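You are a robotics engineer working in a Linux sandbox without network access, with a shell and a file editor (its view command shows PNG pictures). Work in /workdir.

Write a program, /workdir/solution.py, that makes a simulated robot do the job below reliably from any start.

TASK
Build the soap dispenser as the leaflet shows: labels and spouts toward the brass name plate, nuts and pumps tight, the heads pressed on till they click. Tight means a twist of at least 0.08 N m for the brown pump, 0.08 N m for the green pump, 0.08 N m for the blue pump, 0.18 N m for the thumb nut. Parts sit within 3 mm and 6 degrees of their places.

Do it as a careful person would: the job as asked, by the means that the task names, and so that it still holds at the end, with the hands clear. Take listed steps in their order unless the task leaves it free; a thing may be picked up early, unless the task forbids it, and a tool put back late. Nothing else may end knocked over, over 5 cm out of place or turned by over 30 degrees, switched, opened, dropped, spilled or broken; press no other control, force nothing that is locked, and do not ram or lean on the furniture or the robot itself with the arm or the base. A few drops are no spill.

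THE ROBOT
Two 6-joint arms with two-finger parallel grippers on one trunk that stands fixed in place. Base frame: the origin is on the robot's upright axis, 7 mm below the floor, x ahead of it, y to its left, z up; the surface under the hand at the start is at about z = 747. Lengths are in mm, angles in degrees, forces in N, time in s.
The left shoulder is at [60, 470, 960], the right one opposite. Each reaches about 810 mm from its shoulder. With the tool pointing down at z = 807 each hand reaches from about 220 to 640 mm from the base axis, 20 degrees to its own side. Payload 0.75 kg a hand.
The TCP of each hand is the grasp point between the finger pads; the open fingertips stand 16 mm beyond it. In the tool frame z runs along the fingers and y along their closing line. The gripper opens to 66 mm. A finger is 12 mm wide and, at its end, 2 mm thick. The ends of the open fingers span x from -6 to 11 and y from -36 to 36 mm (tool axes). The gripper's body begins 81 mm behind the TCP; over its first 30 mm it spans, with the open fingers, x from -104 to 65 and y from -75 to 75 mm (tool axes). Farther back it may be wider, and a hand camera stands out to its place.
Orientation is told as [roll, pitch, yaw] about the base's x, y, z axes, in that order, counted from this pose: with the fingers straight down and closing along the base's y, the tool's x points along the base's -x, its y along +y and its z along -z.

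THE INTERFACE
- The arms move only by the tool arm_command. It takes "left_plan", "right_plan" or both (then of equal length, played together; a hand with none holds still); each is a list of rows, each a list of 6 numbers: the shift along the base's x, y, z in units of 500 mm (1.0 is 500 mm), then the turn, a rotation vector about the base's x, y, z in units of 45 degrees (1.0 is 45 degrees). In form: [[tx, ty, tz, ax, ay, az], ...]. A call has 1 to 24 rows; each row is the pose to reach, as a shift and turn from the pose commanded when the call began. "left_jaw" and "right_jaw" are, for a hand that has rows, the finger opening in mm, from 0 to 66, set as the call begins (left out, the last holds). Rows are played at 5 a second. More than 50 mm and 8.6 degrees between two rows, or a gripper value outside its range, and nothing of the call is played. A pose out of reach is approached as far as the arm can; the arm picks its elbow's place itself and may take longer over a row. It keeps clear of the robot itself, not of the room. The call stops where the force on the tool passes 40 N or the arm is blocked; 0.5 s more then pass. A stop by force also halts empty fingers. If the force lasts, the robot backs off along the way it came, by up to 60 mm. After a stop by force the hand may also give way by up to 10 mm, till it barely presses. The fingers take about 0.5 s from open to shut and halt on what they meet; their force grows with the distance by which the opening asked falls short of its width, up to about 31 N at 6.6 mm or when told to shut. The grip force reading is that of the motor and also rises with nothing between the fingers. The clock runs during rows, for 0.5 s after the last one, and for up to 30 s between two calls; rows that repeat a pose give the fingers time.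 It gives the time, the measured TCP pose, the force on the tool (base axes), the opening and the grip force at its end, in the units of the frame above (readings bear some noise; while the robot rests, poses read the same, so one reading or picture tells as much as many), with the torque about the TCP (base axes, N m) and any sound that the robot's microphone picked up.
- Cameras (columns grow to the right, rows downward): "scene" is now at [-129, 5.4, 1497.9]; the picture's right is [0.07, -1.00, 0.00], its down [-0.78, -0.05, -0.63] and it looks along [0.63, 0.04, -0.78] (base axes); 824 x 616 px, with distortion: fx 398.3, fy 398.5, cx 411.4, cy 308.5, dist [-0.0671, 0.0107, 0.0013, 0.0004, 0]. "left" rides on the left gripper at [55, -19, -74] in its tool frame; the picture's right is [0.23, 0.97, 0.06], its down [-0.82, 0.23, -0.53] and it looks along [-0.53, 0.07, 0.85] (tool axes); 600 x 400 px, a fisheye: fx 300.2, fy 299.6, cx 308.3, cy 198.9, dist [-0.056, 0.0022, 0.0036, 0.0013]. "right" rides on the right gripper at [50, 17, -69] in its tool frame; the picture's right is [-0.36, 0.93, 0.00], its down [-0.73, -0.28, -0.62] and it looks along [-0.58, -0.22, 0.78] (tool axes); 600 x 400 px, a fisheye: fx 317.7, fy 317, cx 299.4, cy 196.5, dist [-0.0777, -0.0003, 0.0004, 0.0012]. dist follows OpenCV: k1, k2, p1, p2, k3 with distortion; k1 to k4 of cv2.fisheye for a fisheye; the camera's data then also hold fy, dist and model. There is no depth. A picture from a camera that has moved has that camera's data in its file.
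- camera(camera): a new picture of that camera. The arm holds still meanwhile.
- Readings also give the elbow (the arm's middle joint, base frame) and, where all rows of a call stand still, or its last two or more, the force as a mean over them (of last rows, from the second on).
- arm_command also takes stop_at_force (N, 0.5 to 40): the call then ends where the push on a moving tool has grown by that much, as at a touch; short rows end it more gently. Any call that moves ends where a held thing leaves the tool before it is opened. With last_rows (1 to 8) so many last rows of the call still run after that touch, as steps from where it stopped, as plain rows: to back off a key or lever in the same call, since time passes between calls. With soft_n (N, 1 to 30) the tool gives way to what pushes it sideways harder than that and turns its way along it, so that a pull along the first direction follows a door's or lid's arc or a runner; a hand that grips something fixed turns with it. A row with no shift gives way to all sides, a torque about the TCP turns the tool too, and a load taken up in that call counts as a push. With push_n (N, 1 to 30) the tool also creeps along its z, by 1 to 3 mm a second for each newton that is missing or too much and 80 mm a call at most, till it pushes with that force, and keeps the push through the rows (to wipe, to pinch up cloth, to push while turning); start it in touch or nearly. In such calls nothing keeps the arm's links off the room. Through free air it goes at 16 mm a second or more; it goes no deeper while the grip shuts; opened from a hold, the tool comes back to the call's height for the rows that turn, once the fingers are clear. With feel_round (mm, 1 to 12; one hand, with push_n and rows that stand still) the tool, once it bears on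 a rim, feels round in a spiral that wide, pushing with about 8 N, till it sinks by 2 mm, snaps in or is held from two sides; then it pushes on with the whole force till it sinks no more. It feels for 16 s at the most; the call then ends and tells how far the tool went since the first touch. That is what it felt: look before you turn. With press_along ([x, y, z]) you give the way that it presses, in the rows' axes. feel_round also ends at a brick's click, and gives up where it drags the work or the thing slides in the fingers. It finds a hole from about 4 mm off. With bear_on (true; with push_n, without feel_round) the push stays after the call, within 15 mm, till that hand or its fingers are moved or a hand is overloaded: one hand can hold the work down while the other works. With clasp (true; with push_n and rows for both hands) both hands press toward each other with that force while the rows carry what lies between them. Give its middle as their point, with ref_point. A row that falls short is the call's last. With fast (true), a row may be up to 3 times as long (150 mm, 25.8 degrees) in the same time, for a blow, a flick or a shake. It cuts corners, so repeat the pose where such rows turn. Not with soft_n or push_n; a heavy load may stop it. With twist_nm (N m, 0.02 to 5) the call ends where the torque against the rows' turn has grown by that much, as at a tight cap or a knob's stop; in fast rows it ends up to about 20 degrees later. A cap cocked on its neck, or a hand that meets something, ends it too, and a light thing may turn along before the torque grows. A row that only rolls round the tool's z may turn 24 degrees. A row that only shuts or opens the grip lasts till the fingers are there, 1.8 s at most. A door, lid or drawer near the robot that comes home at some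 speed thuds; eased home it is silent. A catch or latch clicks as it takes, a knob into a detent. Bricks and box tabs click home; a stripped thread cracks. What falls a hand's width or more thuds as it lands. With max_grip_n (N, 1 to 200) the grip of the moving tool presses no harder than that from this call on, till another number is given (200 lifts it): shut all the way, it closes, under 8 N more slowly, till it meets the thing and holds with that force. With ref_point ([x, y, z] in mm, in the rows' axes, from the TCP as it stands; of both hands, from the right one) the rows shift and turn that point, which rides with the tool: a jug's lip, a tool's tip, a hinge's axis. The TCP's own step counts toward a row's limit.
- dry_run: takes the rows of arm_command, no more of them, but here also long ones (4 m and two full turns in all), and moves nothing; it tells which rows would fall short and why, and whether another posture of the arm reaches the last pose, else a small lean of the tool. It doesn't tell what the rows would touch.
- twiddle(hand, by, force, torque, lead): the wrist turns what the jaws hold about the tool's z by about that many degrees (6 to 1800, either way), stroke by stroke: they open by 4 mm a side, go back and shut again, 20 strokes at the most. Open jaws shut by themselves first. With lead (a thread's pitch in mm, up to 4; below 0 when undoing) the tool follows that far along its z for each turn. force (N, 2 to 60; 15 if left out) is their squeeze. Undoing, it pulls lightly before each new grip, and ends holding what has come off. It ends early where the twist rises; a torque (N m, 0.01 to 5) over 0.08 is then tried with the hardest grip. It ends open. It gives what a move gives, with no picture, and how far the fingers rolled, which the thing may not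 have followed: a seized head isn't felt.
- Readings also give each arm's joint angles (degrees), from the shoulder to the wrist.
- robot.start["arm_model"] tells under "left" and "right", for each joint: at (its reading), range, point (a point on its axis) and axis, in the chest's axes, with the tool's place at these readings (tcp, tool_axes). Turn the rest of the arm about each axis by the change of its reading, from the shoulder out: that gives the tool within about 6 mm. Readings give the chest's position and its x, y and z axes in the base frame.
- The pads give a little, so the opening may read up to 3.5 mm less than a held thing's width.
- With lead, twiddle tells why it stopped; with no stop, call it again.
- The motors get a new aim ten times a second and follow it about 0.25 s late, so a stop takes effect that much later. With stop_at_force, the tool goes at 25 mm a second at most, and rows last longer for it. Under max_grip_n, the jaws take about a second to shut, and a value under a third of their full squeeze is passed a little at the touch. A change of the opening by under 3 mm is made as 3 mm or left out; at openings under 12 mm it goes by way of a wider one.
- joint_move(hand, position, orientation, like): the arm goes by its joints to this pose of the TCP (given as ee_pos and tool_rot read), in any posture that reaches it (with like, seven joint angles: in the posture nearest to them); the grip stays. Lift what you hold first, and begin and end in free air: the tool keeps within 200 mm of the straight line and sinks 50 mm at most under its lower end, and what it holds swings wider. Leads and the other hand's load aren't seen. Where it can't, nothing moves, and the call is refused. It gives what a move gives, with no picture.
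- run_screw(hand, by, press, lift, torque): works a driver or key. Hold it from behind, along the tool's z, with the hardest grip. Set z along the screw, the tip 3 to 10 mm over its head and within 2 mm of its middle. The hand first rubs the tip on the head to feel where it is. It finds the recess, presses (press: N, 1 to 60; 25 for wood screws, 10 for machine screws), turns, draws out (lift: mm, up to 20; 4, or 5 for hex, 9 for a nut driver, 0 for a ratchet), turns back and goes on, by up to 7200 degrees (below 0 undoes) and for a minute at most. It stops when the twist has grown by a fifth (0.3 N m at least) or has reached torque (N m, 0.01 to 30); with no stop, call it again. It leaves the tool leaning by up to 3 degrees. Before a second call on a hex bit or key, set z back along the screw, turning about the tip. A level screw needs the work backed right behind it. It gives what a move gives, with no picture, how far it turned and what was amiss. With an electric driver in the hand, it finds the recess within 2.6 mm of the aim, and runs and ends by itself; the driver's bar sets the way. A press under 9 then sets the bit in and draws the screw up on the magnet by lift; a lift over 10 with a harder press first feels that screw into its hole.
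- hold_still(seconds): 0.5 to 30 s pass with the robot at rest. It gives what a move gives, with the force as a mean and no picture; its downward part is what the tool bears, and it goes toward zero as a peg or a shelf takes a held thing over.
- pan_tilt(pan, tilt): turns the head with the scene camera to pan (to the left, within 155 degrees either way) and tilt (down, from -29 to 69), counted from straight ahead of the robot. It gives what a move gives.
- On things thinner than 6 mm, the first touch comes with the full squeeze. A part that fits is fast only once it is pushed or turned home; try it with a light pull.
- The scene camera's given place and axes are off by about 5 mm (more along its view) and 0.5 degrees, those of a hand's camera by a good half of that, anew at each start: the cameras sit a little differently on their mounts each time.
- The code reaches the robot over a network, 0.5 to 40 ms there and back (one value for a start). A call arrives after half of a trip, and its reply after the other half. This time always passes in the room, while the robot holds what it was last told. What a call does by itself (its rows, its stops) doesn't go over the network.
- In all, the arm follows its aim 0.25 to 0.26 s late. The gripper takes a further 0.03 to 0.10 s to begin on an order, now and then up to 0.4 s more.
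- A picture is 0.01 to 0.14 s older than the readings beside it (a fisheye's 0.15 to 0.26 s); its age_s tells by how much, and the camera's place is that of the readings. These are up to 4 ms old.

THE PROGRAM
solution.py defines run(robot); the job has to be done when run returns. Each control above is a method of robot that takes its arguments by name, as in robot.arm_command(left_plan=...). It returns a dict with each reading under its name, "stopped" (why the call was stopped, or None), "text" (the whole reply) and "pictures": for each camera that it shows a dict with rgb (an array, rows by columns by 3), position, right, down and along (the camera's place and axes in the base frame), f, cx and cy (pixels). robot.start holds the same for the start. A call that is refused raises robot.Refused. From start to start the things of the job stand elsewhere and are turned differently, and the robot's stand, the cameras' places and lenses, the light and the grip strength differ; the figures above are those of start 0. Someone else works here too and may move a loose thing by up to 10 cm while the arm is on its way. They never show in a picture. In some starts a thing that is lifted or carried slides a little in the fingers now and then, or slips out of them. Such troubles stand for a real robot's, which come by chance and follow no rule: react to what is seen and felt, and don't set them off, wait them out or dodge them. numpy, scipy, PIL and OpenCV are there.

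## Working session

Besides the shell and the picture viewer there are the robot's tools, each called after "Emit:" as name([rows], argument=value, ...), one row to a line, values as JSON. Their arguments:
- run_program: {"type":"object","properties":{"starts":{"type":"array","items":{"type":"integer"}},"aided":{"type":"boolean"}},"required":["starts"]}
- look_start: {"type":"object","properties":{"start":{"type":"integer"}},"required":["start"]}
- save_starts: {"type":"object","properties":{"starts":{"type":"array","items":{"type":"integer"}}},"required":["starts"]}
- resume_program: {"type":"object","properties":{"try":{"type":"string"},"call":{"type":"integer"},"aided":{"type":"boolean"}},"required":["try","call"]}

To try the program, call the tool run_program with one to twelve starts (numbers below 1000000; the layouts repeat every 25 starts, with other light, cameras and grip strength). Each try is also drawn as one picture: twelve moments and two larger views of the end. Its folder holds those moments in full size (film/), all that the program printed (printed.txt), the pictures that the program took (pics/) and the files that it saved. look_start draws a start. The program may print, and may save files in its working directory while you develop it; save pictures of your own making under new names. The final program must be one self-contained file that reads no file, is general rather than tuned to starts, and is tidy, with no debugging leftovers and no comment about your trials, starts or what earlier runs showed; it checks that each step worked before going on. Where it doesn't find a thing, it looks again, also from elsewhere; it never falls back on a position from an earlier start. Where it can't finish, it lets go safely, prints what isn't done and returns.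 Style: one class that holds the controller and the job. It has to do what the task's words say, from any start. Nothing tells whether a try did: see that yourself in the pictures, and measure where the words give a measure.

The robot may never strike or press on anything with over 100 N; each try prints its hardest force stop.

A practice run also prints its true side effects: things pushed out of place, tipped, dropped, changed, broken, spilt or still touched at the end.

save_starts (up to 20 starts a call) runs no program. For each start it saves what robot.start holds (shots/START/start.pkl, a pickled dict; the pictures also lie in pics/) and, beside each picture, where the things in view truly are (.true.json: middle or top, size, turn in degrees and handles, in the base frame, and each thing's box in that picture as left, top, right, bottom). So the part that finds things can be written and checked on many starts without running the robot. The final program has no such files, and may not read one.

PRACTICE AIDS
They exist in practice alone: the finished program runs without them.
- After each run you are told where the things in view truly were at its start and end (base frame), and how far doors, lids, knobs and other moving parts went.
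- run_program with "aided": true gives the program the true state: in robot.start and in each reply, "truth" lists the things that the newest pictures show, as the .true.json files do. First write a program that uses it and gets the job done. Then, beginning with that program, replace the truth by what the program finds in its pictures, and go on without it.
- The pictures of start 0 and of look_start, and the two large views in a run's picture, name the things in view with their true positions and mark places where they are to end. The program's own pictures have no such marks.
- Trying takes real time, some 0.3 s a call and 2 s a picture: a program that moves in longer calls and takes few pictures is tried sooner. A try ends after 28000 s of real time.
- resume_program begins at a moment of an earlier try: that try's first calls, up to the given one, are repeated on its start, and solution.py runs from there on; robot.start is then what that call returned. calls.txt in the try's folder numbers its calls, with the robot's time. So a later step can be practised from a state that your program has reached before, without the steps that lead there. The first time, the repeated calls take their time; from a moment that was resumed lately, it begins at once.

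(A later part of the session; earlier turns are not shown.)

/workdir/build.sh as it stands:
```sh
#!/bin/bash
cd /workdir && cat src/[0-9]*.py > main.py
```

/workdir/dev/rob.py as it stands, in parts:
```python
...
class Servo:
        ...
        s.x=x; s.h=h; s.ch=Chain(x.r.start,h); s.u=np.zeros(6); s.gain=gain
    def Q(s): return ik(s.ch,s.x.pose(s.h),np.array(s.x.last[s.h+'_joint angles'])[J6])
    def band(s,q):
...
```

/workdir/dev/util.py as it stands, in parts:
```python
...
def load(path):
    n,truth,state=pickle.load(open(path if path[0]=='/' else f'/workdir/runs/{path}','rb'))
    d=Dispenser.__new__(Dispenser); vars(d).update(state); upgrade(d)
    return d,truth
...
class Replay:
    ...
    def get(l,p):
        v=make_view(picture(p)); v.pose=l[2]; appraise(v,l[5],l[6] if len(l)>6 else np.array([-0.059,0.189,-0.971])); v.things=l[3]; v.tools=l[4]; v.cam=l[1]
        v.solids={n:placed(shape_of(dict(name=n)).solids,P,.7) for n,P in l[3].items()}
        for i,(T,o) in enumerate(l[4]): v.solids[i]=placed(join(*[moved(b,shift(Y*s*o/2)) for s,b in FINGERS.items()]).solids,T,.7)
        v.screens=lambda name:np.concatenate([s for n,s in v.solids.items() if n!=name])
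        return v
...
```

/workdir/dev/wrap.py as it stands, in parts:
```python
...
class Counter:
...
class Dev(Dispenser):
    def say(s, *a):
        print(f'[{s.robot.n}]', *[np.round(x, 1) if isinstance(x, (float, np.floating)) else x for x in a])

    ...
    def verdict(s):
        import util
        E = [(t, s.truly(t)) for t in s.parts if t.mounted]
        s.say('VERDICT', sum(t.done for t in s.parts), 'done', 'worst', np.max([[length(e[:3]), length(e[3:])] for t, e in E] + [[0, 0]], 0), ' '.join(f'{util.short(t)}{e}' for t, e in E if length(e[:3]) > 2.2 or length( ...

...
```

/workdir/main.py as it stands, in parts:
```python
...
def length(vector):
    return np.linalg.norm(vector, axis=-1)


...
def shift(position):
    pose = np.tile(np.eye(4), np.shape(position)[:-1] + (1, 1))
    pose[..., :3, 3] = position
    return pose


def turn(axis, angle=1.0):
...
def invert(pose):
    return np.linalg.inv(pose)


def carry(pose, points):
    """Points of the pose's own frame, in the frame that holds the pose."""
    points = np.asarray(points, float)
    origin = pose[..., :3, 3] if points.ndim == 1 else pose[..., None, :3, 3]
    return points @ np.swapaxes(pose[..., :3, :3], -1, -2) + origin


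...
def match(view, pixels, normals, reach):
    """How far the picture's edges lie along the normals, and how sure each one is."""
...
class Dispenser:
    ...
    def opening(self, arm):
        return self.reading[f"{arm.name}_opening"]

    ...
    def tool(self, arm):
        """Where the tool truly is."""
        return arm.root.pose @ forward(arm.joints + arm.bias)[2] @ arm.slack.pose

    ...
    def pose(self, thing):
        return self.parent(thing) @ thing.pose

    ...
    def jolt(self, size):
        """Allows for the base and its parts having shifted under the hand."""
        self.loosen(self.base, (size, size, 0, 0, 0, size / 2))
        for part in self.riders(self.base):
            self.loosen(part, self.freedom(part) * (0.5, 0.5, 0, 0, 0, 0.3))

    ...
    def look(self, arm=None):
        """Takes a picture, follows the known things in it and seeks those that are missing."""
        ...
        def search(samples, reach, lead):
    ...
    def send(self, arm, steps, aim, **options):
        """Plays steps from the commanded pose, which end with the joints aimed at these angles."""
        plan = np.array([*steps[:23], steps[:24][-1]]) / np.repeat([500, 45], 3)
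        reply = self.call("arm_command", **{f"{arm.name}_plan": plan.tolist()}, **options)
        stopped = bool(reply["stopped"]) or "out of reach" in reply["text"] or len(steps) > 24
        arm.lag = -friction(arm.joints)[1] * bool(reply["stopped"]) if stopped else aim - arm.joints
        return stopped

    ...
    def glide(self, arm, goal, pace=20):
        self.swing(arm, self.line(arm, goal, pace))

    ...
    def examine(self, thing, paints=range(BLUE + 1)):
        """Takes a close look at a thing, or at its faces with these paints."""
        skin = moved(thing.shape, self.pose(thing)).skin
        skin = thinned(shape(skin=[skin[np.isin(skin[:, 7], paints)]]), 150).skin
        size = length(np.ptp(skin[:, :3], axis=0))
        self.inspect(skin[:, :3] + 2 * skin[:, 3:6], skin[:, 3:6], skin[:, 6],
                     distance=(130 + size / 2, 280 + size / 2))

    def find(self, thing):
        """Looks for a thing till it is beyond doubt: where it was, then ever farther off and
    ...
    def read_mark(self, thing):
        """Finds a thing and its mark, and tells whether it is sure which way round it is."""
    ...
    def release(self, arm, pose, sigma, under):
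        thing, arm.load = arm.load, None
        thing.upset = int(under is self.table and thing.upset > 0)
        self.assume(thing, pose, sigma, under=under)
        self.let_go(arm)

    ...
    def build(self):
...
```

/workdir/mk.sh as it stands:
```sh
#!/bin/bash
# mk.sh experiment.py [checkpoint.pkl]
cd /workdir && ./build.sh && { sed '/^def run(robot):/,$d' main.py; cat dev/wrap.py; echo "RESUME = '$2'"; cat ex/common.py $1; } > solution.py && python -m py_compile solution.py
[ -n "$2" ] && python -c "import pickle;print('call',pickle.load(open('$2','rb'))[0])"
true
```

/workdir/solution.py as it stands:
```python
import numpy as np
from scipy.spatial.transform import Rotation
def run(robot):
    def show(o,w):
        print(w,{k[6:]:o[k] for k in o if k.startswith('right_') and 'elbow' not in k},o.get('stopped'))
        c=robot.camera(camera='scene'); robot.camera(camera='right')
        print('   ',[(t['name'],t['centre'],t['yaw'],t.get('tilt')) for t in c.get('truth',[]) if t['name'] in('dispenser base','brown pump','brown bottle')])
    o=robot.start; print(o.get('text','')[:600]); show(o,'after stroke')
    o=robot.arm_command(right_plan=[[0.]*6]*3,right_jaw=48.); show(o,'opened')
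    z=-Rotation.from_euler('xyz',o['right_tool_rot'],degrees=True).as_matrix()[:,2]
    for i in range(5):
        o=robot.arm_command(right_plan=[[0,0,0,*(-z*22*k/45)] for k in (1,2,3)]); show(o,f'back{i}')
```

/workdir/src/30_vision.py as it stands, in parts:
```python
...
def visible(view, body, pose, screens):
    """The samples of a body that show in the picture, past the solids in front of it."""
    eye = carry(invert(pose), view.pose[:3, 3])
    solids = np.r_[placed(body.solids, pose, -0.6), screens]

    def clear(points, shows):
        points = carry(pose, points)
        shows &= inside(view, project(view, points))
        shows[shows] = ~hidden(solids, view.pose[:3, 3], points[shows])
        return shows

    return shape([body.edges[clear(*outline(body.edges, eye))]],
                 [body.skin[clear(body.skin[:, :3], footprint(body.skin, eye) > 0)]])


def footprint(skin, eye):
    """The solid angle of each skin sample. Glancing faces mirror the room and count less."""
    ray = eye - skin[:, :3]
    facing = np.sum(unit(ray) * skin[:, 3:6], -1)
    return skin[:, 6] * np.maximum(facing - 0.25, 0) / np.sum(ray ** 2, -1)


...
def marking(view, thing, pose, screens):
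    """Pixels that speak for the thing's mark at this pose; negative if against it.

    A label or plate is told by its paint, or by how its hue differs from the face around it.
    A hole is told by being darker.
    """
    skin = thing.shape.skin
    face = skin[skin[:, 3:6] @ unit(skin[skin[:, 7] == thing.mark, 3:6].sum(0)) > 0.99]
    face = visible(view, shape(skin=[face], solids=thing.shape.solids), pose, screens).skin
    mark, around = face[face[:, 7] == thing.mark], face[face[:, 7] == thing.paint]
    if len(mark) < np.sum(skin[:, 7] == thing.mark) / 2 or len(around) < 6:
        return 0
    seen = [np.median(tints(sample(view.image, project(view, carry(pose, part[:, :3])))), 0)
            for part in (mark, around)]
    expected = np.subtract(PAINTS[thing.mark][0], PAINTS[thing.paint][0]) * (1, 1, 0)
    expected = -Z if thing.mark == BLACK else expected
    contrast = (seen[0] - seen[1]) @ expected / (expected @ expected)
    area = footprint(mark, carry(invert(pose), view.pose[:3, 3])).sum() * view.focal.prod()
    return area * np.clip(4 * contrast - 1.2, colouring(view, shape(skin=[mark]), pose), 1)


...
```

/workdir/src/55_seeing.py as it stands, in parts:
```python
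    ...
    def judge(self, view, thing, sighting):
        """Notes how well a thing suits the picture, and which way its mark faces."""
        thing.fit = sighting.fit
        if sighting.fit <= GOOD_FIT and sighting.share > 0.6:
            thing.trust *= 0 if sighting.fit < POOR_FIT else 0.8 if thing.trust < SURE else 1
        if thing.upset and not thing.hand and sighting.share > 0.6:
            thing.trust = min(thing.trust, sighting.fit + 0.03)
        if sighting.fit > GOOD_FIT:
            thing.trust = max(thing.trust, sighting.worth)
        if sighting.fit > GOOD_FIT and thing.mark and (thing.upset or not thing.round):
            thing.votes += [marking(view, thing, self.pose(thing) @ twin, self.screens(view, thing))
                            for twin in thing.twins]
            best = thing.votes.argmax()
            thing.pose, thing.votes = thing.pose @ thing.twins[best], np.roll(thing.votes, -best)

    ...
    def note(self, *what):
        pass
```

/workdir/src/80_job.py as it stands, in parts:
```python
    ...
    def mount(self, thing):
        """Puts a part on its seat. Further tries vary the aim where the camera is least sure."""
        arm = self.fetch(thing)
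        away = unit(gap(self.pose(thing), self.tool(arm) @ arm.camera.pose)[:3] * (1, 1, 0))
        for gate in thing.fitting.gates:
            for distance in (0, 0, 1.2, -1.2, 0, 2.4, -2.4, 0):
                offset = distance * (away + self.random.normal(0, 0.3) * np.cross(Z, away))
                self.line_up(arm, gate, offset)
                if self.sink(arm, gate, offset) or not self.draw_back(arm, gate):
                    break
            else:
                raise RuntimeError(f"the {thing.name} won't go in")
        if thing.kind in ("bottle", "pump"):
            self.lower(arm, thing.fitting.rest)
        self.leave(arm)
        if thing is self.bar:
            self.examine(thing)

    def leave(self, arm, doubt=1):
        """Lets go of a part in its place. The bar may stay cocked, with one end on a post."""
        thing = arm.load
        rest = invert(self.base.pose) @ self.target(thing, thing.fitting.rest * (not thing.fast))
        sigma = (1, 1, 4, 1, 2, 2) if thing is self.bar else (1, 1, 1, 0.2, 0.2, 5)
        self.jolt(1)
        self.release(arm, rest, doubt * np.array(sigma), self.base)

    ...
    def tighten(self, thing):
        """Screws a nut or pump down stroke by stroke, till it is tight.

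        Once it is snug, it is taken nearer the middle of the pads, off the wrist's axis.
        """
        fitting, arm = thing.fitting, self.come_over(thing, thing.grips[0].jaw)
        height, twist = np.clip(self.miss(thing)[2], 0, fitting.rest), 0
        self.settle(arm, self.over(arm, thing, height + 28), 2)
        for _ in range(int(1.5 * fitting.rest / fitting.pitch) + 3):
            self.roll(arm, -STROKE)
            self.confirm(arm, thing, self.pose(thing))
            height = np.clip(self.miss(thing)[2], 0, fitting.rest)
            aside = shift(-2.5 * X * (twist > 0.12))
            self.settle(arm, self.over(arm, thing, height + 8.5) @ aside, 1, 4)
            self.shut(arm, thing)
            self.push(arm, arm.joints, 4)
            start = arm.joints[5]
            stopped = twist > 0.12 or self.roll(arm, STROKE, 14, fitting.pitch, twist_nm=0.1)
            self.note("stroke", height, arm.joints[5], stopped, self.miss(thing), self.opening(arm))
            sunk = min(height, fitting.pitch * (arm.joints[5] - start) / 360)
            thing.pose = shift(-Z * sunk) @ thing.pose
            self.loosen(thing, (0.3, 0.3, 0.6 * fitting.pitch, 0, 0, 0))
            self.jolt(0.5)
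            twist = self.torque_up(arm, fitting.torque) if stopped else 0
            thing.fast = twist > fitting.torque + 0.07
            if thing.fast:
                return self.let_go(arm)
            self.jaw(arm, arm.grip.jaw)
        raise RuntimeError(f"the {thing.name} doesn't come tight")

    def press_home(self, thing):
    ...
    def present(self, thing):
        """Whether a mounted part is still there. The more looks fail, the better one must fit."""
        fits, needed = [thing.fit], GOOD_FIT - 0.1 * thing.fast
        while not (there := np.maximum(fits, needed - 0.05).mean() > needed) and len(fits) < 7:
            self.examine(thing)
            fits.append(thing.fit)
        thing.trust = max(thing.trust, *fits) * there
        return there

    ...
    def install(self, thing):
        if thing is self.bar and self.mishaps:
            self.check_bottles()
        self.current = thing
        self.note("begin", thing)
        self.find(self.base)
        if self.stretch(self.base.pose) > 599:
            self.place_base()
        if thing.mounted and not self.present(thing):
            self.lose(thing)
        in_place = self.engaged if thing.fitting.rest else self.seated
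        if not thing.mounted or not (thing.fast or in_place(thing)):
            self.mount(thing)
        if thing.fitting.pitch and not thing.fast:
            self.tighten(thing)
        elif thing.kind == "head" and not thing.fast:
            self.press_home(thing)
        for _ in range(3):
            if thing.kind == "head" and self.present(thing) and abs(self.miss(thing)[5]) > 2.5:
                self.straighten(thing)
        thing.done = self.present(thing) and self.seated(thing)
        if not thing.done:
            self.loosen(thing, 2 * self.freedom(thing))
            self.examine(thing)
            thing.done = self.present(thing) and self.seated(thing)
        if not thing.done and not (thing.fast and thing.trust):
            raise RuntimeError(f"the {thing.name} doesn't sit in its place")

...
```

```bash
cd /workdir/dev && export OMP_NUM_THREADS=1; pgrep -fa t94; cat > t95.py <<'E'
from util import *
D=[];W=[]
for f in sorted(glob.glob('/workdir/runs/04[4-9]_*/log.pkl')+glob.glob('/workdir/runs/0[56]*/log.pkl')):
    log=pickle.load(open(f,'rb')); prev=None; since=[]
    for i,(n,nm,k,o) in enumerate(log):
        for h in ('left','right'):
            if nm=='arm_command' and i and h+'_plan' in k and log[i-1][1]=='arm_command':
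                a,b=log[i-1][3],o
                if a[h+'_joint angles'][5]-b[h+'_joint angles'][5]>100 and abs(b[h+'_joint angles'][5]+158)<3 and abs(np.array(k[h+'_plan'])[:,:3]).max()<1e-6 and h+'_jaw' in log[i-1][2]:
                    D.append(np.r_[np.subtract(b[h+'_ee_pos'],a[h+'_ee_pos']),a[h+'_opening'],log[i-1][2][h+'_jaw'],b['t']-a['t']]); since.append('back')
        if nm=='camera':
            B=[t for t in o.get('truth',[]) if 'base' in t['name']]
            if B:
                if prev is not None and since:
                    dy=(B[0]['yaw']-prev['yaw']+180)%360-180; W.append(dy)
                    if abs(dy)>1.5: print(f.split('/')[-2],n,dy,np.subtract(B[0]['centre'],prev['centre']),D[-1])
                prev=B[0]; since=[]
D=np.array(D); print(len(D)); print(np.percentile(D,[0,.5,5,50,95,99.5,100],axis=0)); print(np.unique(W,return_counts=True))
E
python t95.py | tail -40; python - <<'E'
import pickle,numpy as np
R=pickle.load(open('/tmp/marks0.pkl','rb'))+pickle.load(open('/tmp/marks1.pkl','rb'))
np.set_printoptions(precision=2,suppress=True,linewidth=200)
for col in ('br','gr','bl'):
  for lab in (0,1):
    for lo,hi in ((0,.25),(.25,.33),(.33,.42),(.42,.55),(.55,1)):
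        S=np.array([r[5:] for r in R if r[3]==col and (r[4]==0)==lab and lo<=r[5]<hi and r[6]>0]).reshape(-1,5)
        if len(S):
            v=np.clip(4*S[:,2]-1.2,S[:,3],1)
            print(col,'label' if lab else 'plain',lo,len(S),'area',np.percentile(S[:,1],[10,50,100]).round(),'contrast',np.percentile(S[:,2],[0,10,50,90,100]),'val',np.percentile(v,[0,10,50,90,100]),'worst',(v*S[:,1]).min().round() if lab else (v*S[:,1]).max().round())
E
```

```text
0
br plain 0.25 78 area [  10.  157. 1198.] contrast [-0.66 -0.51 -0.02  0.23  0.61] val [-1.   -1.   -1.   -0.27  1.  ] worst 58.0
br plain 0.33 69 area [  72.  249. 3341.] contrast [-0.75 -0.7  -0.3  -0.    0.23] val [-1.   -1.   -1.   -0.92 -0.26] worst -18.0
br plain 0.42 71 area [  55.  257. 2684.] contrast [-0.84 -0.54 -0.22 -0.05  0.28] val [-1.   -1.   -1.   -0.97 -0.08] worst -10.0
br plain 0.55 187 area [ 116.  309. 4239.] contrast [-1.01 -0.5  -0.25  0.01  0.44] val [-1.   -1.   -1.   -0.97  0.55] worst 1226.0
br label 0.25 16 area [  7.  73. 140.] contrast [0.24 0.24 0.3  0.57 1.05] val [-0.05  0.62  0.72  0.98  1.  ] worst -7.0
br label 0.33 16 area [128. 346. 723.] contrast [0.26 0.27 0.46 0.74 0.86] val [0.   0.72 0.9  1.   1.  ] worst 0.0
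br label 0.42 31 area [ 135.  550. 2042.] contrast [0.33 0.34 0.55 0.98 1.25] val [0.49 0.64 1.   1.   1.  ] worst 57.0
br label 0.55 104 area [ 108.  404. 2850.] contrast [0.23 0.48 0.79 1.05 1.36] val [-0.28  0.95  1.    1.    1.  ] worst -52.0
gr plain 0.25 125 area [  7. 203. 788.] contrast [-0.46 -0.33 -0.1   0.19  0.3 ] val [-1.   -1.   -1.   -0.43  0.  ] worst 0.0
gr plain 0.33 53 area [  77.  282. 2926.] contrast [-0.95 -0.62 -0.36  0.03  0.46] val [-1.   -1.   -1.   -1.    0.62] worst 111.0
gr plain 0.42 72 area [  89.  568. 5117.] contrast [-0.54 -0.44 -0.34 -0.01  0.24] val [-1.   -1.   -1.   -0.97 -0.24] worst -7.0
gr plain 0.55 230 area [  123.   400. 19593.] contrast [-0.69 -0.42 -0.23 -0.06  0.58] val [-1. -1. -1. -1.  1.] worst 183.0
gr label 0.25 19 area [ 14.  30. 784.] contrast [-0.07  0.2   0.4   0.87  1.01] val [0.1  0.36 0.88 1.   1.  ] worst 1.0
gr label 0.33 27 area [  36.  277. 2924.] contrast [0.29 0.31 0.43 0.62 0.84] val [-0.05  0.34  0.76  1.    1.  ] worst -2.0
gr label 0.42 22 area [  54.  226. 1276.] contrast [0.04 0.33 0.53 0.67 0.77] val [-1.    0.78  0.95  1.    1.  ] worst -136.0
gr label 0.55 104 area [  131.   464. 12608.] contrast [0.25 0.55 0.74 0.98 1.29] val [-0.21  0.99  1.    1.    1.  ] worst -36.0
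bl plain 0.25 117 area [ 14. 196. 755.] contrast [-0.8  -0.52 -0.35  0.25  0.39] val [-1.   -1.   -1.   -0.22  0.36] worst 270.0
bl plain 0.33 87 area [  52.  461. 2319.] contrast [-0.88 -0.75 -0.46 -0.19  0.27] val [-1.   -1.   -1.   -0.96 -0.1 ] worst -2.0
bl plain 0.42 111 area [  75.  718. 6504.] contrast [-1.26 -0.65 -0.43 -0.17  0.12] val [-1.   -1.   -1.   -1.   -0.71] worst -27.0
bl plain 0.55 243 area [  113.   478. 14187.] contrast [-0.88 -0.55 -0.31 -0.15  0.21] val [-1.   -1.   -1.   -1.   -0.34] worst -51.0
bl label 0.25 22 area [  22.  114. 1286.] contrast [0.   0.09 0.3  0.72 0.87] val [0.29 0.52 0.91 1.   1.  ] worst 2.0
bl label 0.33 14 area [  36.  131. 1393.] contrast [0.11 0.13 0.27 0.31 0.34] val [-0.74  0.56  0.8   0.99  1.  ] worst -106.0
bl label 0.42 27 area [  72.  219. 1356.] contrast [0.03 0.2  0.36 0.45 0.9 ] val [-0.35  0.66  0.78  1.    1.  ] worst -242.0
bl label 0.55 83 area [ 108.  350. 2716.] contrast [-0.02  0.38  0.62  0.75  1.08] val [-1.    0.72  1.    1.    1.  ] worst -99.0Traceback (most recent call last):
  File "/workdir/dev/t95.py", line 18, in <module>
    D=np.array(D); print(len(D)); print(np.percentile(D,[0,.5,5,50,95,99.5,100],axis=0)); print(np.unique(W,return_counts=True))
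                                        ~~~~~~~~~~~~~^^^^^^^^^^^^^^^^^^^^^^^^^^^^^^^^^^
    return _quantile_unchecked(
        a, q, axis, out, overwrite_input, method, keepdims, weights)
    return _ureduce(a,
                    func=_quantile_ureduce_func,
    ...<5 lines>...
                    overwrite_input=overwrite_input,
                    method=method)
    r = func(a, **kwargs)
    result = _quantile(arr,
                       quantiles=q,
    ...<2 lines>...
                       out=out,
                       weights=wgt)
    slices_having_nans = np.isnan(arr[-1, ...])
                                  ~~~^^^^^^^^^
IndexError: index -1 is out of bounds for axis 0 with size 0
```

```bash
cd /workdir/dev && export OMP_NUM_THREADS=1; sed -i "s/_joint angles'\]\[5\]/_joint angles'][6]/g" t95.py; python t95.py | tail -30; cat > t96.py <<'E'
import re,glob,numpy as np,collections
np.set_printoptions(precision=1,suppress=True,linewidth=200)
A=collections.defaultdict(list); B=collections.defaultdict(list); runs=collections.Counter(); bad=[]
for f in sorted(sum([glob.glob(f'/workdir/runs/{r}_*/dev.txt') for r in ('049','053','055','057','058','060')],[])):
    last=None; fits=[]; kind=None; low=0; L=open(f).read().split('\n')
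    for i,l in enumerate(L):
        m=re.match(r'\[(\d+)\] (left|right|scene) ',l)
        if m:
            g=re.search(r'base:\??(-?\d+)',l); last=int(g[1]) if g else 0
            if last>50: 
                if low: runs[low]+=1
                if low>5: bad.append((f.split('/')[-2],m[1],low,kind))
                low=0
            elif last: low+=1
        if 'BEGIN' in l: kind=l.split(' t ')[0].split()[-1]; A[kind].append(last); fits=[]
        if '] move' in l: fits=[]; first=True
        if '] line' in l: fits.append(last)
        if '] line' in l and first and not any('] line' in x for x in L[i+1:i+7]): B[kind].append(max(fits)); first=False
for k in A: a=np.array([x for x in A[k] if x is not None]); print('begin',k,len(a),np.percentile(a,[0,2,10,50]),(a<=50).mean().round(2))
for k in B: print('line',k,len(B[k]),np.sort(B[k])[:10],np.median(B[k]))
print(sorted(runs.items())); print(bad)
E
python t96.py
```

```text
049_start149 547 -2.0 [-1. -3.  0.] [-1.4  3.1 -4.4 40.  40.   3.6]
409
[[ -3.2  -17.6   -7.    39.4   40.     3.5 ]
 [ -3.    -3.4   -6.56  39.4   40.     3.5 ]
 [ -1.9   -2.16  -3.62  39.4   40.     3.5 ]
 [ -0.3   -0.4   -0.8   40.    40.     3.5 ]
 [  1.4    1.1    0.86  46.2   46.     3.8 ]
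 [  3.64   2.09   1.7   46.5   46.     3.9 ]
 [ 16.5    3.1    1.9   46.5   46.     4.  ]]
(array([-2., -1.,  0.,  1.]), array([  1,  13, 382,  13]))
begin bottle 162 [ 0.  0. 61. 74.] 0.09
begin bar 116 [ 0.  0.  0. 64.] 0.31
begin nut 67 [ 0.   0.  55.6 69. ] 0.07
begin pump 97 [ 0.  53.4 62.6 71. ] 0.02
begin head 94 [ 0.   0.  61.3 69. ] 0.06
line bottle 161 [45 47 51 52 57 57 57 58 58 58] 72.0
line bar 116 [ 0 18 35 42 45 52 60 63 64 65] 84.0
line nut 65 [19 30 43 52 54 61 62 64 65 67] 73.0
line pump 89 [42 49 55 58 58 60 62 66 66 66] 75.0
line head 91 [50 54 55 57 58 58 59 60 60 60] 69.0
[(1, 403), (2, 163), (3, 91), (4, 29), (5, 19), (6, 14), (7, 19), (8, 6), (9, 2), (10, 1), (11, 1), (13, 4), (14, 1), (15, 1), (16, 1), (19, 1)]
[('049_start140', '351', 7, 'nut'), ('049_start140', '634', 11, 'pump'), ('049_start140', '713', 14, 'pump'), ('049_start140', '820', 16, 'pump'), ('049_start140', '895', 7, 'head'), ('049_start141', '392', 13, 'nut'), ('049_start141', '603', 6, 'nut'), ('049_start141', '666', 13, 'pump'), ('049_start141', '915', 9, 'pump'), ('049_start143', '585', 7, 'nut'), ('049_start144', '490', 8, 'nut'), ('049_start147', '180', 7, None), ('049_start147', '736', 15, 'pump'), ('049_start148', '428', 6, 'nut'), ('049_start148', '595', 6, 'pump'), ('049_start149', '375', 6, 'nut'), ('049_start151', '114', 6, None), ('049_start151', '570', 6, 'nut'), ('053_start153', '1174', 7, 'nut'), ('053_start154', '929', 7, 'nut'), ('053_start154', '1463', 7, 'head'), ('053_start154', '1850', 13, 'head'), ('053_start154', '2078', 7, 'head'), ('053_start154', '2206', 9, 'head'), ('053_start156', '141', 6, None), ('053_start158', '411', 8, 'nut'), ('053_start159', '1577', 7, 'head'), ('055_start163', '819', 6, 'pump'), ('055_start173', '538', 19, 'bar'), ('055_start173',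 '677', 7, 'nut'), ('055_start173', '849', 7, 'nut'), ('055_start174', '454', 7, 'nut'), ('055_start174', '790', 6, 'pump'), ('055_start174', '876', 7, 'pump'), ('055_start176', '402', 10, 'bar'), ('055_start176', '620', 8, 'nut'), ('055_start177', '914', 7, 'pump'), ('055_start178', '192', 8, 'bottle'), ('055_start178', '265', 8, 'bar'), ('055_start179', '931', 8, 'pump'), ('055_start180', '524', 7, 'nut'), ('057_start193', '295', 13, 'bottle'), ('057_start196', '274', 6, 'bar'), ('057_start196', '392', 7, 'bar'), ('057_start201', '152', 7, None), ('058_start184', '750', 7, 'bar'), ('058_start194', '1064', 6, 'bar'), ('058_start196', '752', 6, 'bar'), ('058_start203', '621', 6, 'bar'), ('060_start222', '879', 7, 'pump'), ('060_start223', '326', 6, 'bar')]
```

```bash
cd /workdir/dev && export OMP_NUM_THREADS=1; sed -i "s/; since.append('back')/; since.append('back')\n                    if abs(D[-1][:3]).max()>5: print('OUT',f.split('\/')[-2],n,h,D[-1],a[h+'_joint angles'],b[h+'_joint angles'],b['stopped'],[l for l in b['text'].split('\\\\n') if 'reach' in l or 'short' in l or 'itself' in l])/" t95.py; python t95.py | grep OUT | cut -c1-420; grep -n "def make_bar" -A12 ../src/20_shapes.py; grep -n "def settle" -A16 ../src/60_moving.py;  grep -n "def retreat" -A22 ../src/*.py
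```

```text
OUT 044_start86 494 right [-2.2  1.1 -6.6 40.  40.   3.6] [54.3, 41.6, 0.0, 60.6, -3.2, 76.6, 157.7] [54.7, 42.1, 0.0, 60.9, -3.5, 76.0, -157.9] None []
OUT 044_start92 338 right [ 1.5 -0.1 -5.2 39.6 40.   3.5] [54.8, 31.0, 0.0, 80.9, -2.4, 68.0, 158.1] [55.0, 32.1, 0.0, 80.1, -3.1, 68.5, -157.8] None []
OUT 044_start92 354 right [-2.7 -1.5 -5.2 39.6 40.   3.5] [54.3, 31.6, 0.0, 80.1, -1.3, 67.8, 157.8] [54.4, 31.6, 0.0, 81.1, -1.1, 66.9, -157.8] None []
OUT 045_start124 509 right [-2.6  1.8 -5.1 39.4 40.   3.5] [38.7, 43.6, 0.0, 58.9, -0.9, 76.9, 157.9] [39.0, 43.6, 0.0, 59.9, -0.9, 75.9, -158.6] None []
OUT 049_start144 654 right [ 0.1 -0.9 -7.  45.6 46.   3.5] [64.5, 51.2, 0.0, 43.8, 0.1, 87.1, 157.5] [64.5, 51.7, 0.0, 44.4, 0.0, 86.5, -158.0] None []
OUT 049_start149 484 right [ 0.  -1.3 -5.5 39.8 40.   3.5] [39.0, 44.8, 0.0, 55.6, -0.6, 78.7, 157.5] [39.1, 44.8, 0.0, 56.7, -1.1, 77.6, -158.1] None []
OUT 049_start149 529 right [ 16.5 -17.6  -2.5  40.5  40.    3.7] [38.8, 45.0, 0.0, 57.2, -1.0, 77.4, 157.3] [36.6, 45.0, 0.0, 57.8, -2.1, 75.9, -157.3] None []
OUT 053_start152 852 right [ 4.6 -0.7 -6.6 39.8 40.   3.6] [68.2, 50.7, 0.0, 44.2, 1.7, 83.8, 157.8] [67.9, 51.8, 0.0, 43.3, 1.3, 84.0, -158.3] None []
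OUT 053_start158 583 right [-0.5  0.7 -5.3 40.1 40.   3.5] [59.7, 46.8, 0.0, 49.3, -0.4, 85.6, 158.1] [59.8, 46.8, 0.0, 50.4, -0.3, 84.3, -157.7] None []
OUT 055_start174 572 right [-2.7  0.5 -5.4 40.1 40.   3.8] [39.0, 45.3, 0.0, 55.1, -1.2, 78.6, 157.6] [39.3, 45.3, 0.0, 56.2, -1.3, 77.8, -157.9] None []
OUT 060_start218 665 right [-0.4 -1.5 -5.1 39.5 40.   3.6] [60.0, 48.9, 0.0, 47.4, 1.3, 83.7, 157.9] [60.0, 49.2, 0.0, 47.9, 1.1, 83.4, -157.9] None []
194:def make_bar():
195-    body = block((-132, -20, 0), (132, 20, 6), PALE, kind=SILHOUETTE)
196-    for x in POCKETS:
197-        body.skin = body.skin[length(body.skin[:, :2] - (x, 0)) > 14]
198-    return join(body, *[rim((x, 0, 6), 12.7, kind=OPENING) for x in POCKETS],
199-                *[rim((x, 0, 6), 3.9, kind=OPENING) for x in POSTS])
200-
201-
202-def make_pump(paint):
203-    return join(rod(0, 0, 18, 16.15, paint, 2.5), bare(rod(0, 18, 25, 8, paint)),
204-                rod(0, 25, 35.7, 4, PALE, 1.5), rod(0, -14, 0, 5.6, PALE),
205-                rod(0, -98, -19, 2, PALE),
206-                *[crease(*ring) for ring in ((18, 14.5), (18, 8), (25, 8), (35.7, 3))])
115:    def settle(self, arm, goal, tolerance=1.0, pace=20):
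116-        """Creeps up on a tool pose against the friction, or touches down just short of it."""
117-        for _ in range(6):
118-            miss = gap(goal, self.tool(arm))
119-            if self.bearing(arm) > 10 and miss[2] > 0 and length(miss) < 5:
120-                return self.push(arm, arm.joints, 0)
121-            if abs(miss[2]) > 1 + tolerance or length(miss) > 5:
122-                self.glide(arm, goal, pace)
123-            elif max(length(miss[:2]), length(miss[3:])) > tolerance:
124-                self.trim(arm, goal)
125-            else:
126-                break
127-
128-    def route(self, arm, goal, jaw):
129-        """A path to a posture that keeps the arm and its load clear of everything."""
130-        balls, solids, ends = self.balls(arm, jaw), self.obstacles(), np.array([arm.joints, goal])
131-        spare, best, found = self.room(arm, ends, balls, solids), None, 0
../src/60_moving.py:164:    def retreat(self, arm):
../src/60_moving.py-165-        """Takes a hand straight back to where its last travel ended."""
../src/60_moving.py-166-        tool = self.tool(arm)
../src/60_moving.py-167-        if arm.haven is not None and length(arm.haven - tool[:3, 3]) > 10:
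../src/60_moving.py-168-            self.swing(arm, self.line(arm, shift(arm.haven - tool[:3, 3]) @ tool, 12, excess=13))
../src/60_moving.py-169-
../src/60_moving.py-170-    def park(self, arm):
../src/60_moving.py-171-        side = np.sign(arm.shoulder[1, 3])
../src/60_moving.py-172-        self.follow_route(arm, inverse(shift((200, 50 * side, 100)) @ DOWN), None)
../src/60_moving.py-173-        arm.parked = True
```

```bash
cd /workdir && export OMP_NUM_THREADS=1 && ./e <<'E'
sub('src/30_vision.py','''    A hole is told by being darker.
''','''    A hole is told by being darker. A close-up counts no more than a fair view, since a sheen
    on a plain face can pass for a label.
''')
sub('src/30_vision.py','''    area = footprint(mark, carry(invert(pose), view.pose[:3, 3])).sum() * view.focal.prod()
''','''    eye = carry(invert(pose), view.pose[:3, 3])
    head_on = np.sum(mark[:, 6] / length(eye - mark[:, :3]) ** 2)
    area = footprint(mark, eye).sum() * min(view.focal.prod(), 1500 / head_on)
''')
sub('src/55_seeing.py','''        if sighting.fit > GOOD_FIT and thing.mark and (thing.upset or not thing.round):
''','''        undecided = thing.upset if thing.round else not thing.hand
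        if sighting.fit > GOOD_FIT and thing.mark and undecided:
''')
sub('src/80_job.py','''        if thing is self.bar:
            self.examine(thing)

    def leave''','''        if thing is self.bar:
            self.examine(thing)
        elif thing.kind == "bottle":
            self.read_mark(thing)

    def leave''')
sub('src/80_job.py','''        self.jolt(1)
        self.release(arm, rest,''','''        thing.votes = np.clip(thing.votes, 0, 150)  # a label has to show anew on the base
        self.jolt(1)
        self.release(arm, rest,''')
sub('src/80_job.py','''            self.jaw(arm, arm.grip.jaw)
        raise RuntimeError(f"the {thing.name} doesn't come tight")''','''            self.jaw(arm, arm.grip.jaw)
            self.glide(arm, shift(10 * Z) @ self.tool(arm))
        raise RuntimeError(f"the {thing.name} doesn't come tight")''')
sub('src/80_job.py','''        self.note("begin", thing)
        self.find(self.base)''','''        self.note("begin", thing)
        self.present(self.base)
        self.find(self.base)''')
sub('src/80_job.py','''        """Whether a mounted part is still there. The more looks fail, the better one must fit."""''','''        """Whether a thing is still there; if not, it counts as missing from now on.

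        The more looks fail, the better one must fit.
        """''')
E
cat ex/common.py; cat ex/far.py; sed -n 80,140p dev/wrap.py; grep -n "def swaying" -A8 src/*.py; grep -n "def plan_mount" -A28 src/*.py; grep -n "def set_aside" -A22 src/*.py; grep -n "def departure" -A10 src/*.py
```

```text
def tr(d,name):
    return [(t['centre'],t['yaw'],t['tilt']) for t in d.robot.seen if t['name']==name]
def state(d,a,txt=''):
    r=d.reading; d.say(txt,'t',r['t'],'F',r[a.name+'_force'],'T',r[a.name+'_wrist_torque'],'open',r[a.name+'_opening'])
def extra(d):
    d.say([l for l in d.reading['text'].split('\n') if not l.startswith(('left','right','chest','head','t:'))])
# practice only: one pump is first laid far out and crosswise, then the whole job is done
def lay_far(d):
    for t in sorted(d.pumps, key=lambda t: d.access(t, d.obstacles(t))):
        cells = d.cells[(d.bare > 0.3) & (d.cells[:, 0] > 600)]
        sh = np.array([a.shoulder[:3, 3] * (1, 1, 0) for a in d.arms]); rel = cells[:, None] * (1, 1, 0) - sh
        k = length(rel).argmin(1); rel = rel[np.arange(len(k)), k]; ok = abs(length(rel) - 722) < 14
        if not ok.any(): d.say('FAR none'); return
        i = d.random.choice(np.flatnonzero(ok), 300)
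        spots = d.table.pose @ shift(cells[i]) @ turn(Z, heading(rel[i]) + d.random.choice((90, -90), 300) + d.random.uniform(-15, 15, 300)) @ t.rests[0] @ shift(-9 * Z)
        spin = np.degrees(np.arctan2(*(t.pose[2, :2] * (1, 1))[::-1])); spots = spots @ turn(Z, 180 - spin)
        pts = carry(spots, hull(t, ROOM)[:, :3])
        fine = (clearance(d.obstacles(t)[1:], pts).min(-1) > 25) & (clearance(d.table_edge(), pts).max(-1) < -25)
        move = fine.any() and d.plan(t, shift(2 * Z) @ spots[fine][:40], [g for g in pinches(t) if g.width == 20 and np.isfinite(min(d.effort(a, spots[fine][:40] @ g.pose).min() for a in d.arms))])
        d.say('FAR', t.name, fine.sum(), bool(move))
        if move:
            d.relay(t, move); d.say('LAID', t.name, move.goal[:3, 3], tr(d, t.name)); d.find(t); return
def experiment(d):
    d.attempt(d.survey); d.attempt(lay_far, d)
    d.__class__ = type('R', (Dev,), dict(survey=lambda s: 0))
    d.build()
    if d.robot.truth: d.verdict()
    def verdict(s):
        import util
        E = [(t, s.truly(t)) for t in s.parts if t.mounted]
        s.say('VERDICT', sum(t.done for t in s.parts), 'done', 'worst', np.max([[length(e[:3]), length(e[3:])] for t, e in E] + [[0, 0]], 0), ' '.join(f'{util.short(t)}{e}' for t, e in E if length(e[:3]) > 2.2 or length(e[3:]) > 3.5))

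    def save(s, name):
        r, s.robot = s.robot, None
        rd, s.reading = s.reading, {k: v for k, v in s.reading.items() if k not in ('pictures', 'truth')}
        kept = [(t, t.grips) for t in s.things]; images = [(a.view, a.view.image) for a in s.arms]
        views = [t.views for t in s.things]
        for t in s.things: t.grips, t.views = None, []
        for v, im in images: v.image = np.zeros(im.shape[:2] + (0,))
        pickle.dump((r.n, r.truth, vars(s)), open(f'{name}.pkl', 'wb'))
        for (t, g), v in zip(kept, views): t.grips, t.views = g, v
        s.robot, s.reading = r, rd
        s.say('checkpoint', name)


def run(robot):
    t0 = time.time(); out, sys.stdout = sys.stdout, open('dev.txt', 'w', buffering=1)
    if RESUME:
        n, truth, state = pickle.load(open(RESUME, 'rb'))
        d = Dev.__new__(Dev); vars(d).update(state); d.robot = Counter(robot, n); d.robot.truth = truth
        import util; util.upgrade(d)
    else:
        d = Dev(Counter(robot)); pickle.dump(robot.start, open('start.pkl', 'wb'))
    try:
        experiment(d)
    except Exception:
        traceback.print_exc(file=sys.stdout); d.save('crash')
    pickle.dump(d.robot.log, open('log.pkl', 'wb'))
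    print('calls', d.robot.n, 'real', round(time.time() - t0), 'sim', d.reading['t'], 'cpu', round(time.process_time())); sys.stdout = out
src/50_state.py:112:    def swaying(self):
src/50_state.py-113-        """The bottles while the held bar touches their necks, for they lean along with it."""
src/50_state.py-114-        return self.bottles if self.bar.hand and length(self.miss(self.bar)[:3]) < 27 else []
src/50_state.py-115-
src/50_state.py-116-    def riders(self, thing):
src/50_state.py-117-        """The parts that are done and make one body with a thing."""
src/50_state.py-118-        done = [part for part in self.parts if part.done]
src/50_state.py-119-        return without(done, self.swaying()) if thing is self.base else []
src/50_state.py-120-
src/70_handling.py:121:    def plan_mount(self, thing):
src/70_handling.py-122-        """The move that takes a part to its seat, or the stand back to its place."""
src/70_handling.py-123-        if not thing.fitting:
src/70_handling.py-124-            return self.plan(thing, self.home[None], thing.grips)
src/70_handling.py-125-        return self.plan(thing, self.site @ shift(Z * thing.fitting.fall) @ self.seats(thing),
src/70_handling.py-126-                         [grip for grip in thing.grips if grip.final], rise=thing.fitting.rise)
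src/70_handling.py-127-
src/70_handling.py-128-    def onward(self, thing, poses, site):
src/70_handling.py-129-        """Each arm's effort to mount a part from each of these poses, by its reach alone."""
src/70_handling.py-130-        tools = np.array([grip.pose for grip in thing.grips if grip.final])
src/70_handling.py-131-        seats, efforts = site @ self.seats(thing)[:, None] @ tools, []
src/70_handling.py-132-        for arm in self.arms:
src/70_handling.py-133-            mounting = np.maximum(*[self.effort(arm, shift(Z * height) @ seats)
src/70_handling.py-134-                                    for height in (0, thing.fitting.rise)]).min(0)
src/70_handling.py-135-            best = np.argsort(mounting + self.random.uniform(0, 2, len(tools)))[:60]
src/70_handling.py-136-            taking = self.effort(arm, poses[:, None] @ tools[best])
src/70_handling.py-137-            efforts.append(np.min(taking + mounting[best], -1))
src/70_handling.py-138-        return np.array(efforts)
src/70_handling.py-139-
src/70_handling.py-140-    def landing(self, thing, pose):
src/70_handling.py-141-        return self.table.pose @ grounded(thing.shape, invert(self.table.pose) @ pose)
src/70_handling.py-142-
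src/70_handling.py-143-    def stances(self, thing):
src/70_handling.py-144-        """The ways to set a thing down, the best first: as usual, on its side, or just as it is."""
src/70_handling.py-145-        kept = grounded(thing.shape, shift(-self.pose(thing)[None, :3, 3]) @ self.pose(thing))
src/70_handling.py-146-        return thing.rests[:1], thing.rests[:3], kept
src/70_handling.py-147-
src/70_handling.py-148-    def plan_righting(self, thing, keep_off):
src/70_handling.py-149-        """A move that brings a fallen thing a quarter turn nearer to upright."""
src/70_handling.py:277:    def set_aside(self, thing, *waiting):
src/70_handling.py-278-        """Moves a thing to a free spot. A neighbour that keeps the hand off it goes first.
src/70_handling.py-279-
src/70_handling.py-280-        A fallen thing is let go a little above the table, which leaves the hand room to lean.
src/70_handling.py-281-        What can't be set down in any stance is dragged.
src/70_handling.py-282-        """
src/70_handling.py-283-        for attempt, stance in enumerate((0, 0, 0, 1, 1, 2, 2, 2, 2) if thing.fitting else [0] * 5):
src/70_handling.py-284-            self.find(thing)
src/70_handling.py-285-            taken = thing if attempt < 6 else altered(thing, grips=pinches(thing))
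src/70_handling.py-286-            rests = shift(Z * HOVER * bool(thing.upset and attempt)) @ self.stances(thing)[stance]
src/70_handling.py-287-            if blocker := len(waiting) < 2 and attempt % 6 < 2 and self.blocker(taken, waiting):
src/70_handling.py-288-                self.set_aside(blocker, thing, *waiting)
src/70_handling.py-289-            elif move := self.plan_relay(thing, rests, waiting):
src/70_handling.py-290-                return self.relay(thing, move)
src/70_handling.py-291-            elif attempt == 1 and len(waiting) < 2:
src/70_handling.py-292-                self.make_room(thing, *waiting)
src/70_handling.py-293-            elif move := attempt > 5 and self.plan_tug(thing):
src/70_handling.py-294-                return self.pull(thing, move)
src/70_handling.py-295-        thing.trust = GOOD_FIT
src/70_handling.py-296-        raise RuntimeError(f"the {thing.name} can't be moved")
src/70_handling.py-297-
src/70_handling.py-298-    def make_room(self, thing, *waiting):
src/70_handling.py-299-        """Clears the other parts off a spot that a thing could go to, and go on from."""
src/40_hand.py:109:def departure(thing, pose, other):
src/40_hand.py-110-    """The distance and the angle between two poses of a thing. A round one's spin is no matter."""
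src/40_hand.py-111-    step = gap(invert(other) @ pose, ROOM)
src/40_hand.py-112-    angle = slant(other[:3, :3].T @ pose[:3, 2]) if thing.round else length(step[3:])
src/40_hand.py-113-    return length(step[:3]), angle
src/40_hand.py-114-
src/40_hand.py-115-
src/40_hand.py-116-def fitting(gates, rise, yaws, rest, slip, depth=6.5, fall=0, pitch=0, torque=0):
src/40_hand.py-117-    """How a part goes in.
src/40_hand.py-118-
src/40_hand.py-119-    It comes down from its rise to its rest, both counted from its seat; the fall is the last
```

```bash
cd /workdir && export OMP_NUM_THREADS=1 && cat > ex/wrong.py <<'E'
# practice only: the estimate is spoilt on purpose (label on a wrong face, base turned unseen)
def experiment(d):
    n = int(os.getcwd().split('start')[-1]) if 'start' in os.getcwd() else -1
    key = int(abs(d.robot.start['left_ee_pos'][0]) * 10 + abs(d.robot.start['right_ee_pos'][1]) * 10)
    rng = np.random.default_rng(key); plain = n in (240, 242) or any(length(np.subtract(t['centre'][:2], c)) < 6 for t in d.robot.truth.values() if 'base' in t['name'] for c in ((380, -64), (521, -6)))
    S = Record(bottle=None if plain else d.bottles[rng.integers(3)], by=rng.choice((90, 180, 270)), at=None if plain else [d.bottles[1], d.bar, d.nuts[1], d.pumps[1], d.pumps[1], d.heads[1]][rng.integers(6)], turn=rng.choice((-1, 1)) * rng.uniform(25, 70))
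    d.say('PLAN', n, plain)
    class R(Dev):
        def pick(s, t, move):
            if t is S.bottle and getattr(S, 'armed', 0):
                Dev.pick(s, t, move); return
            Dev.pick(s, t, move)
        def read_mark(s, t):
            r = Dev.read_mark(s, t)
            if t.kind == 'bottle': s.say('VOTES', t.name, t.mounted, r, t.votes)
            if t is S.bottle and r:
                t.pose = t.pose @ turn(Z, S.by); t.votes[:] = (30000, 0, 0, 0); S.bottle = None; s.say('TRICK label', t.name, S.by)
            return r
        def judge(s, view, t, sg):
            v = t.votes.copy(); Dev.judge(s, view, t, sg)
            if plain and t is s.bottles[0] and not t.done and (v != t.votes).any(): s.say('  vote', t.votes)
        def install(s, t):
            if t is S.at:
                S.at = None; s.base.pose = s.base.pose @ shift(-62 * X) @ turn(Z, S.turn) @ shift(62 * X); s.say('TRICK base', S.turn)
                s.look([a for a in s.arms if not a.parked][0])
            Dev.install(s, t)
    d.__class__ = R
    d.build()
    if d.robot.truth: d.verdict()
E
./mk.sh ex/wrong.py
```

```text
(no output)
```

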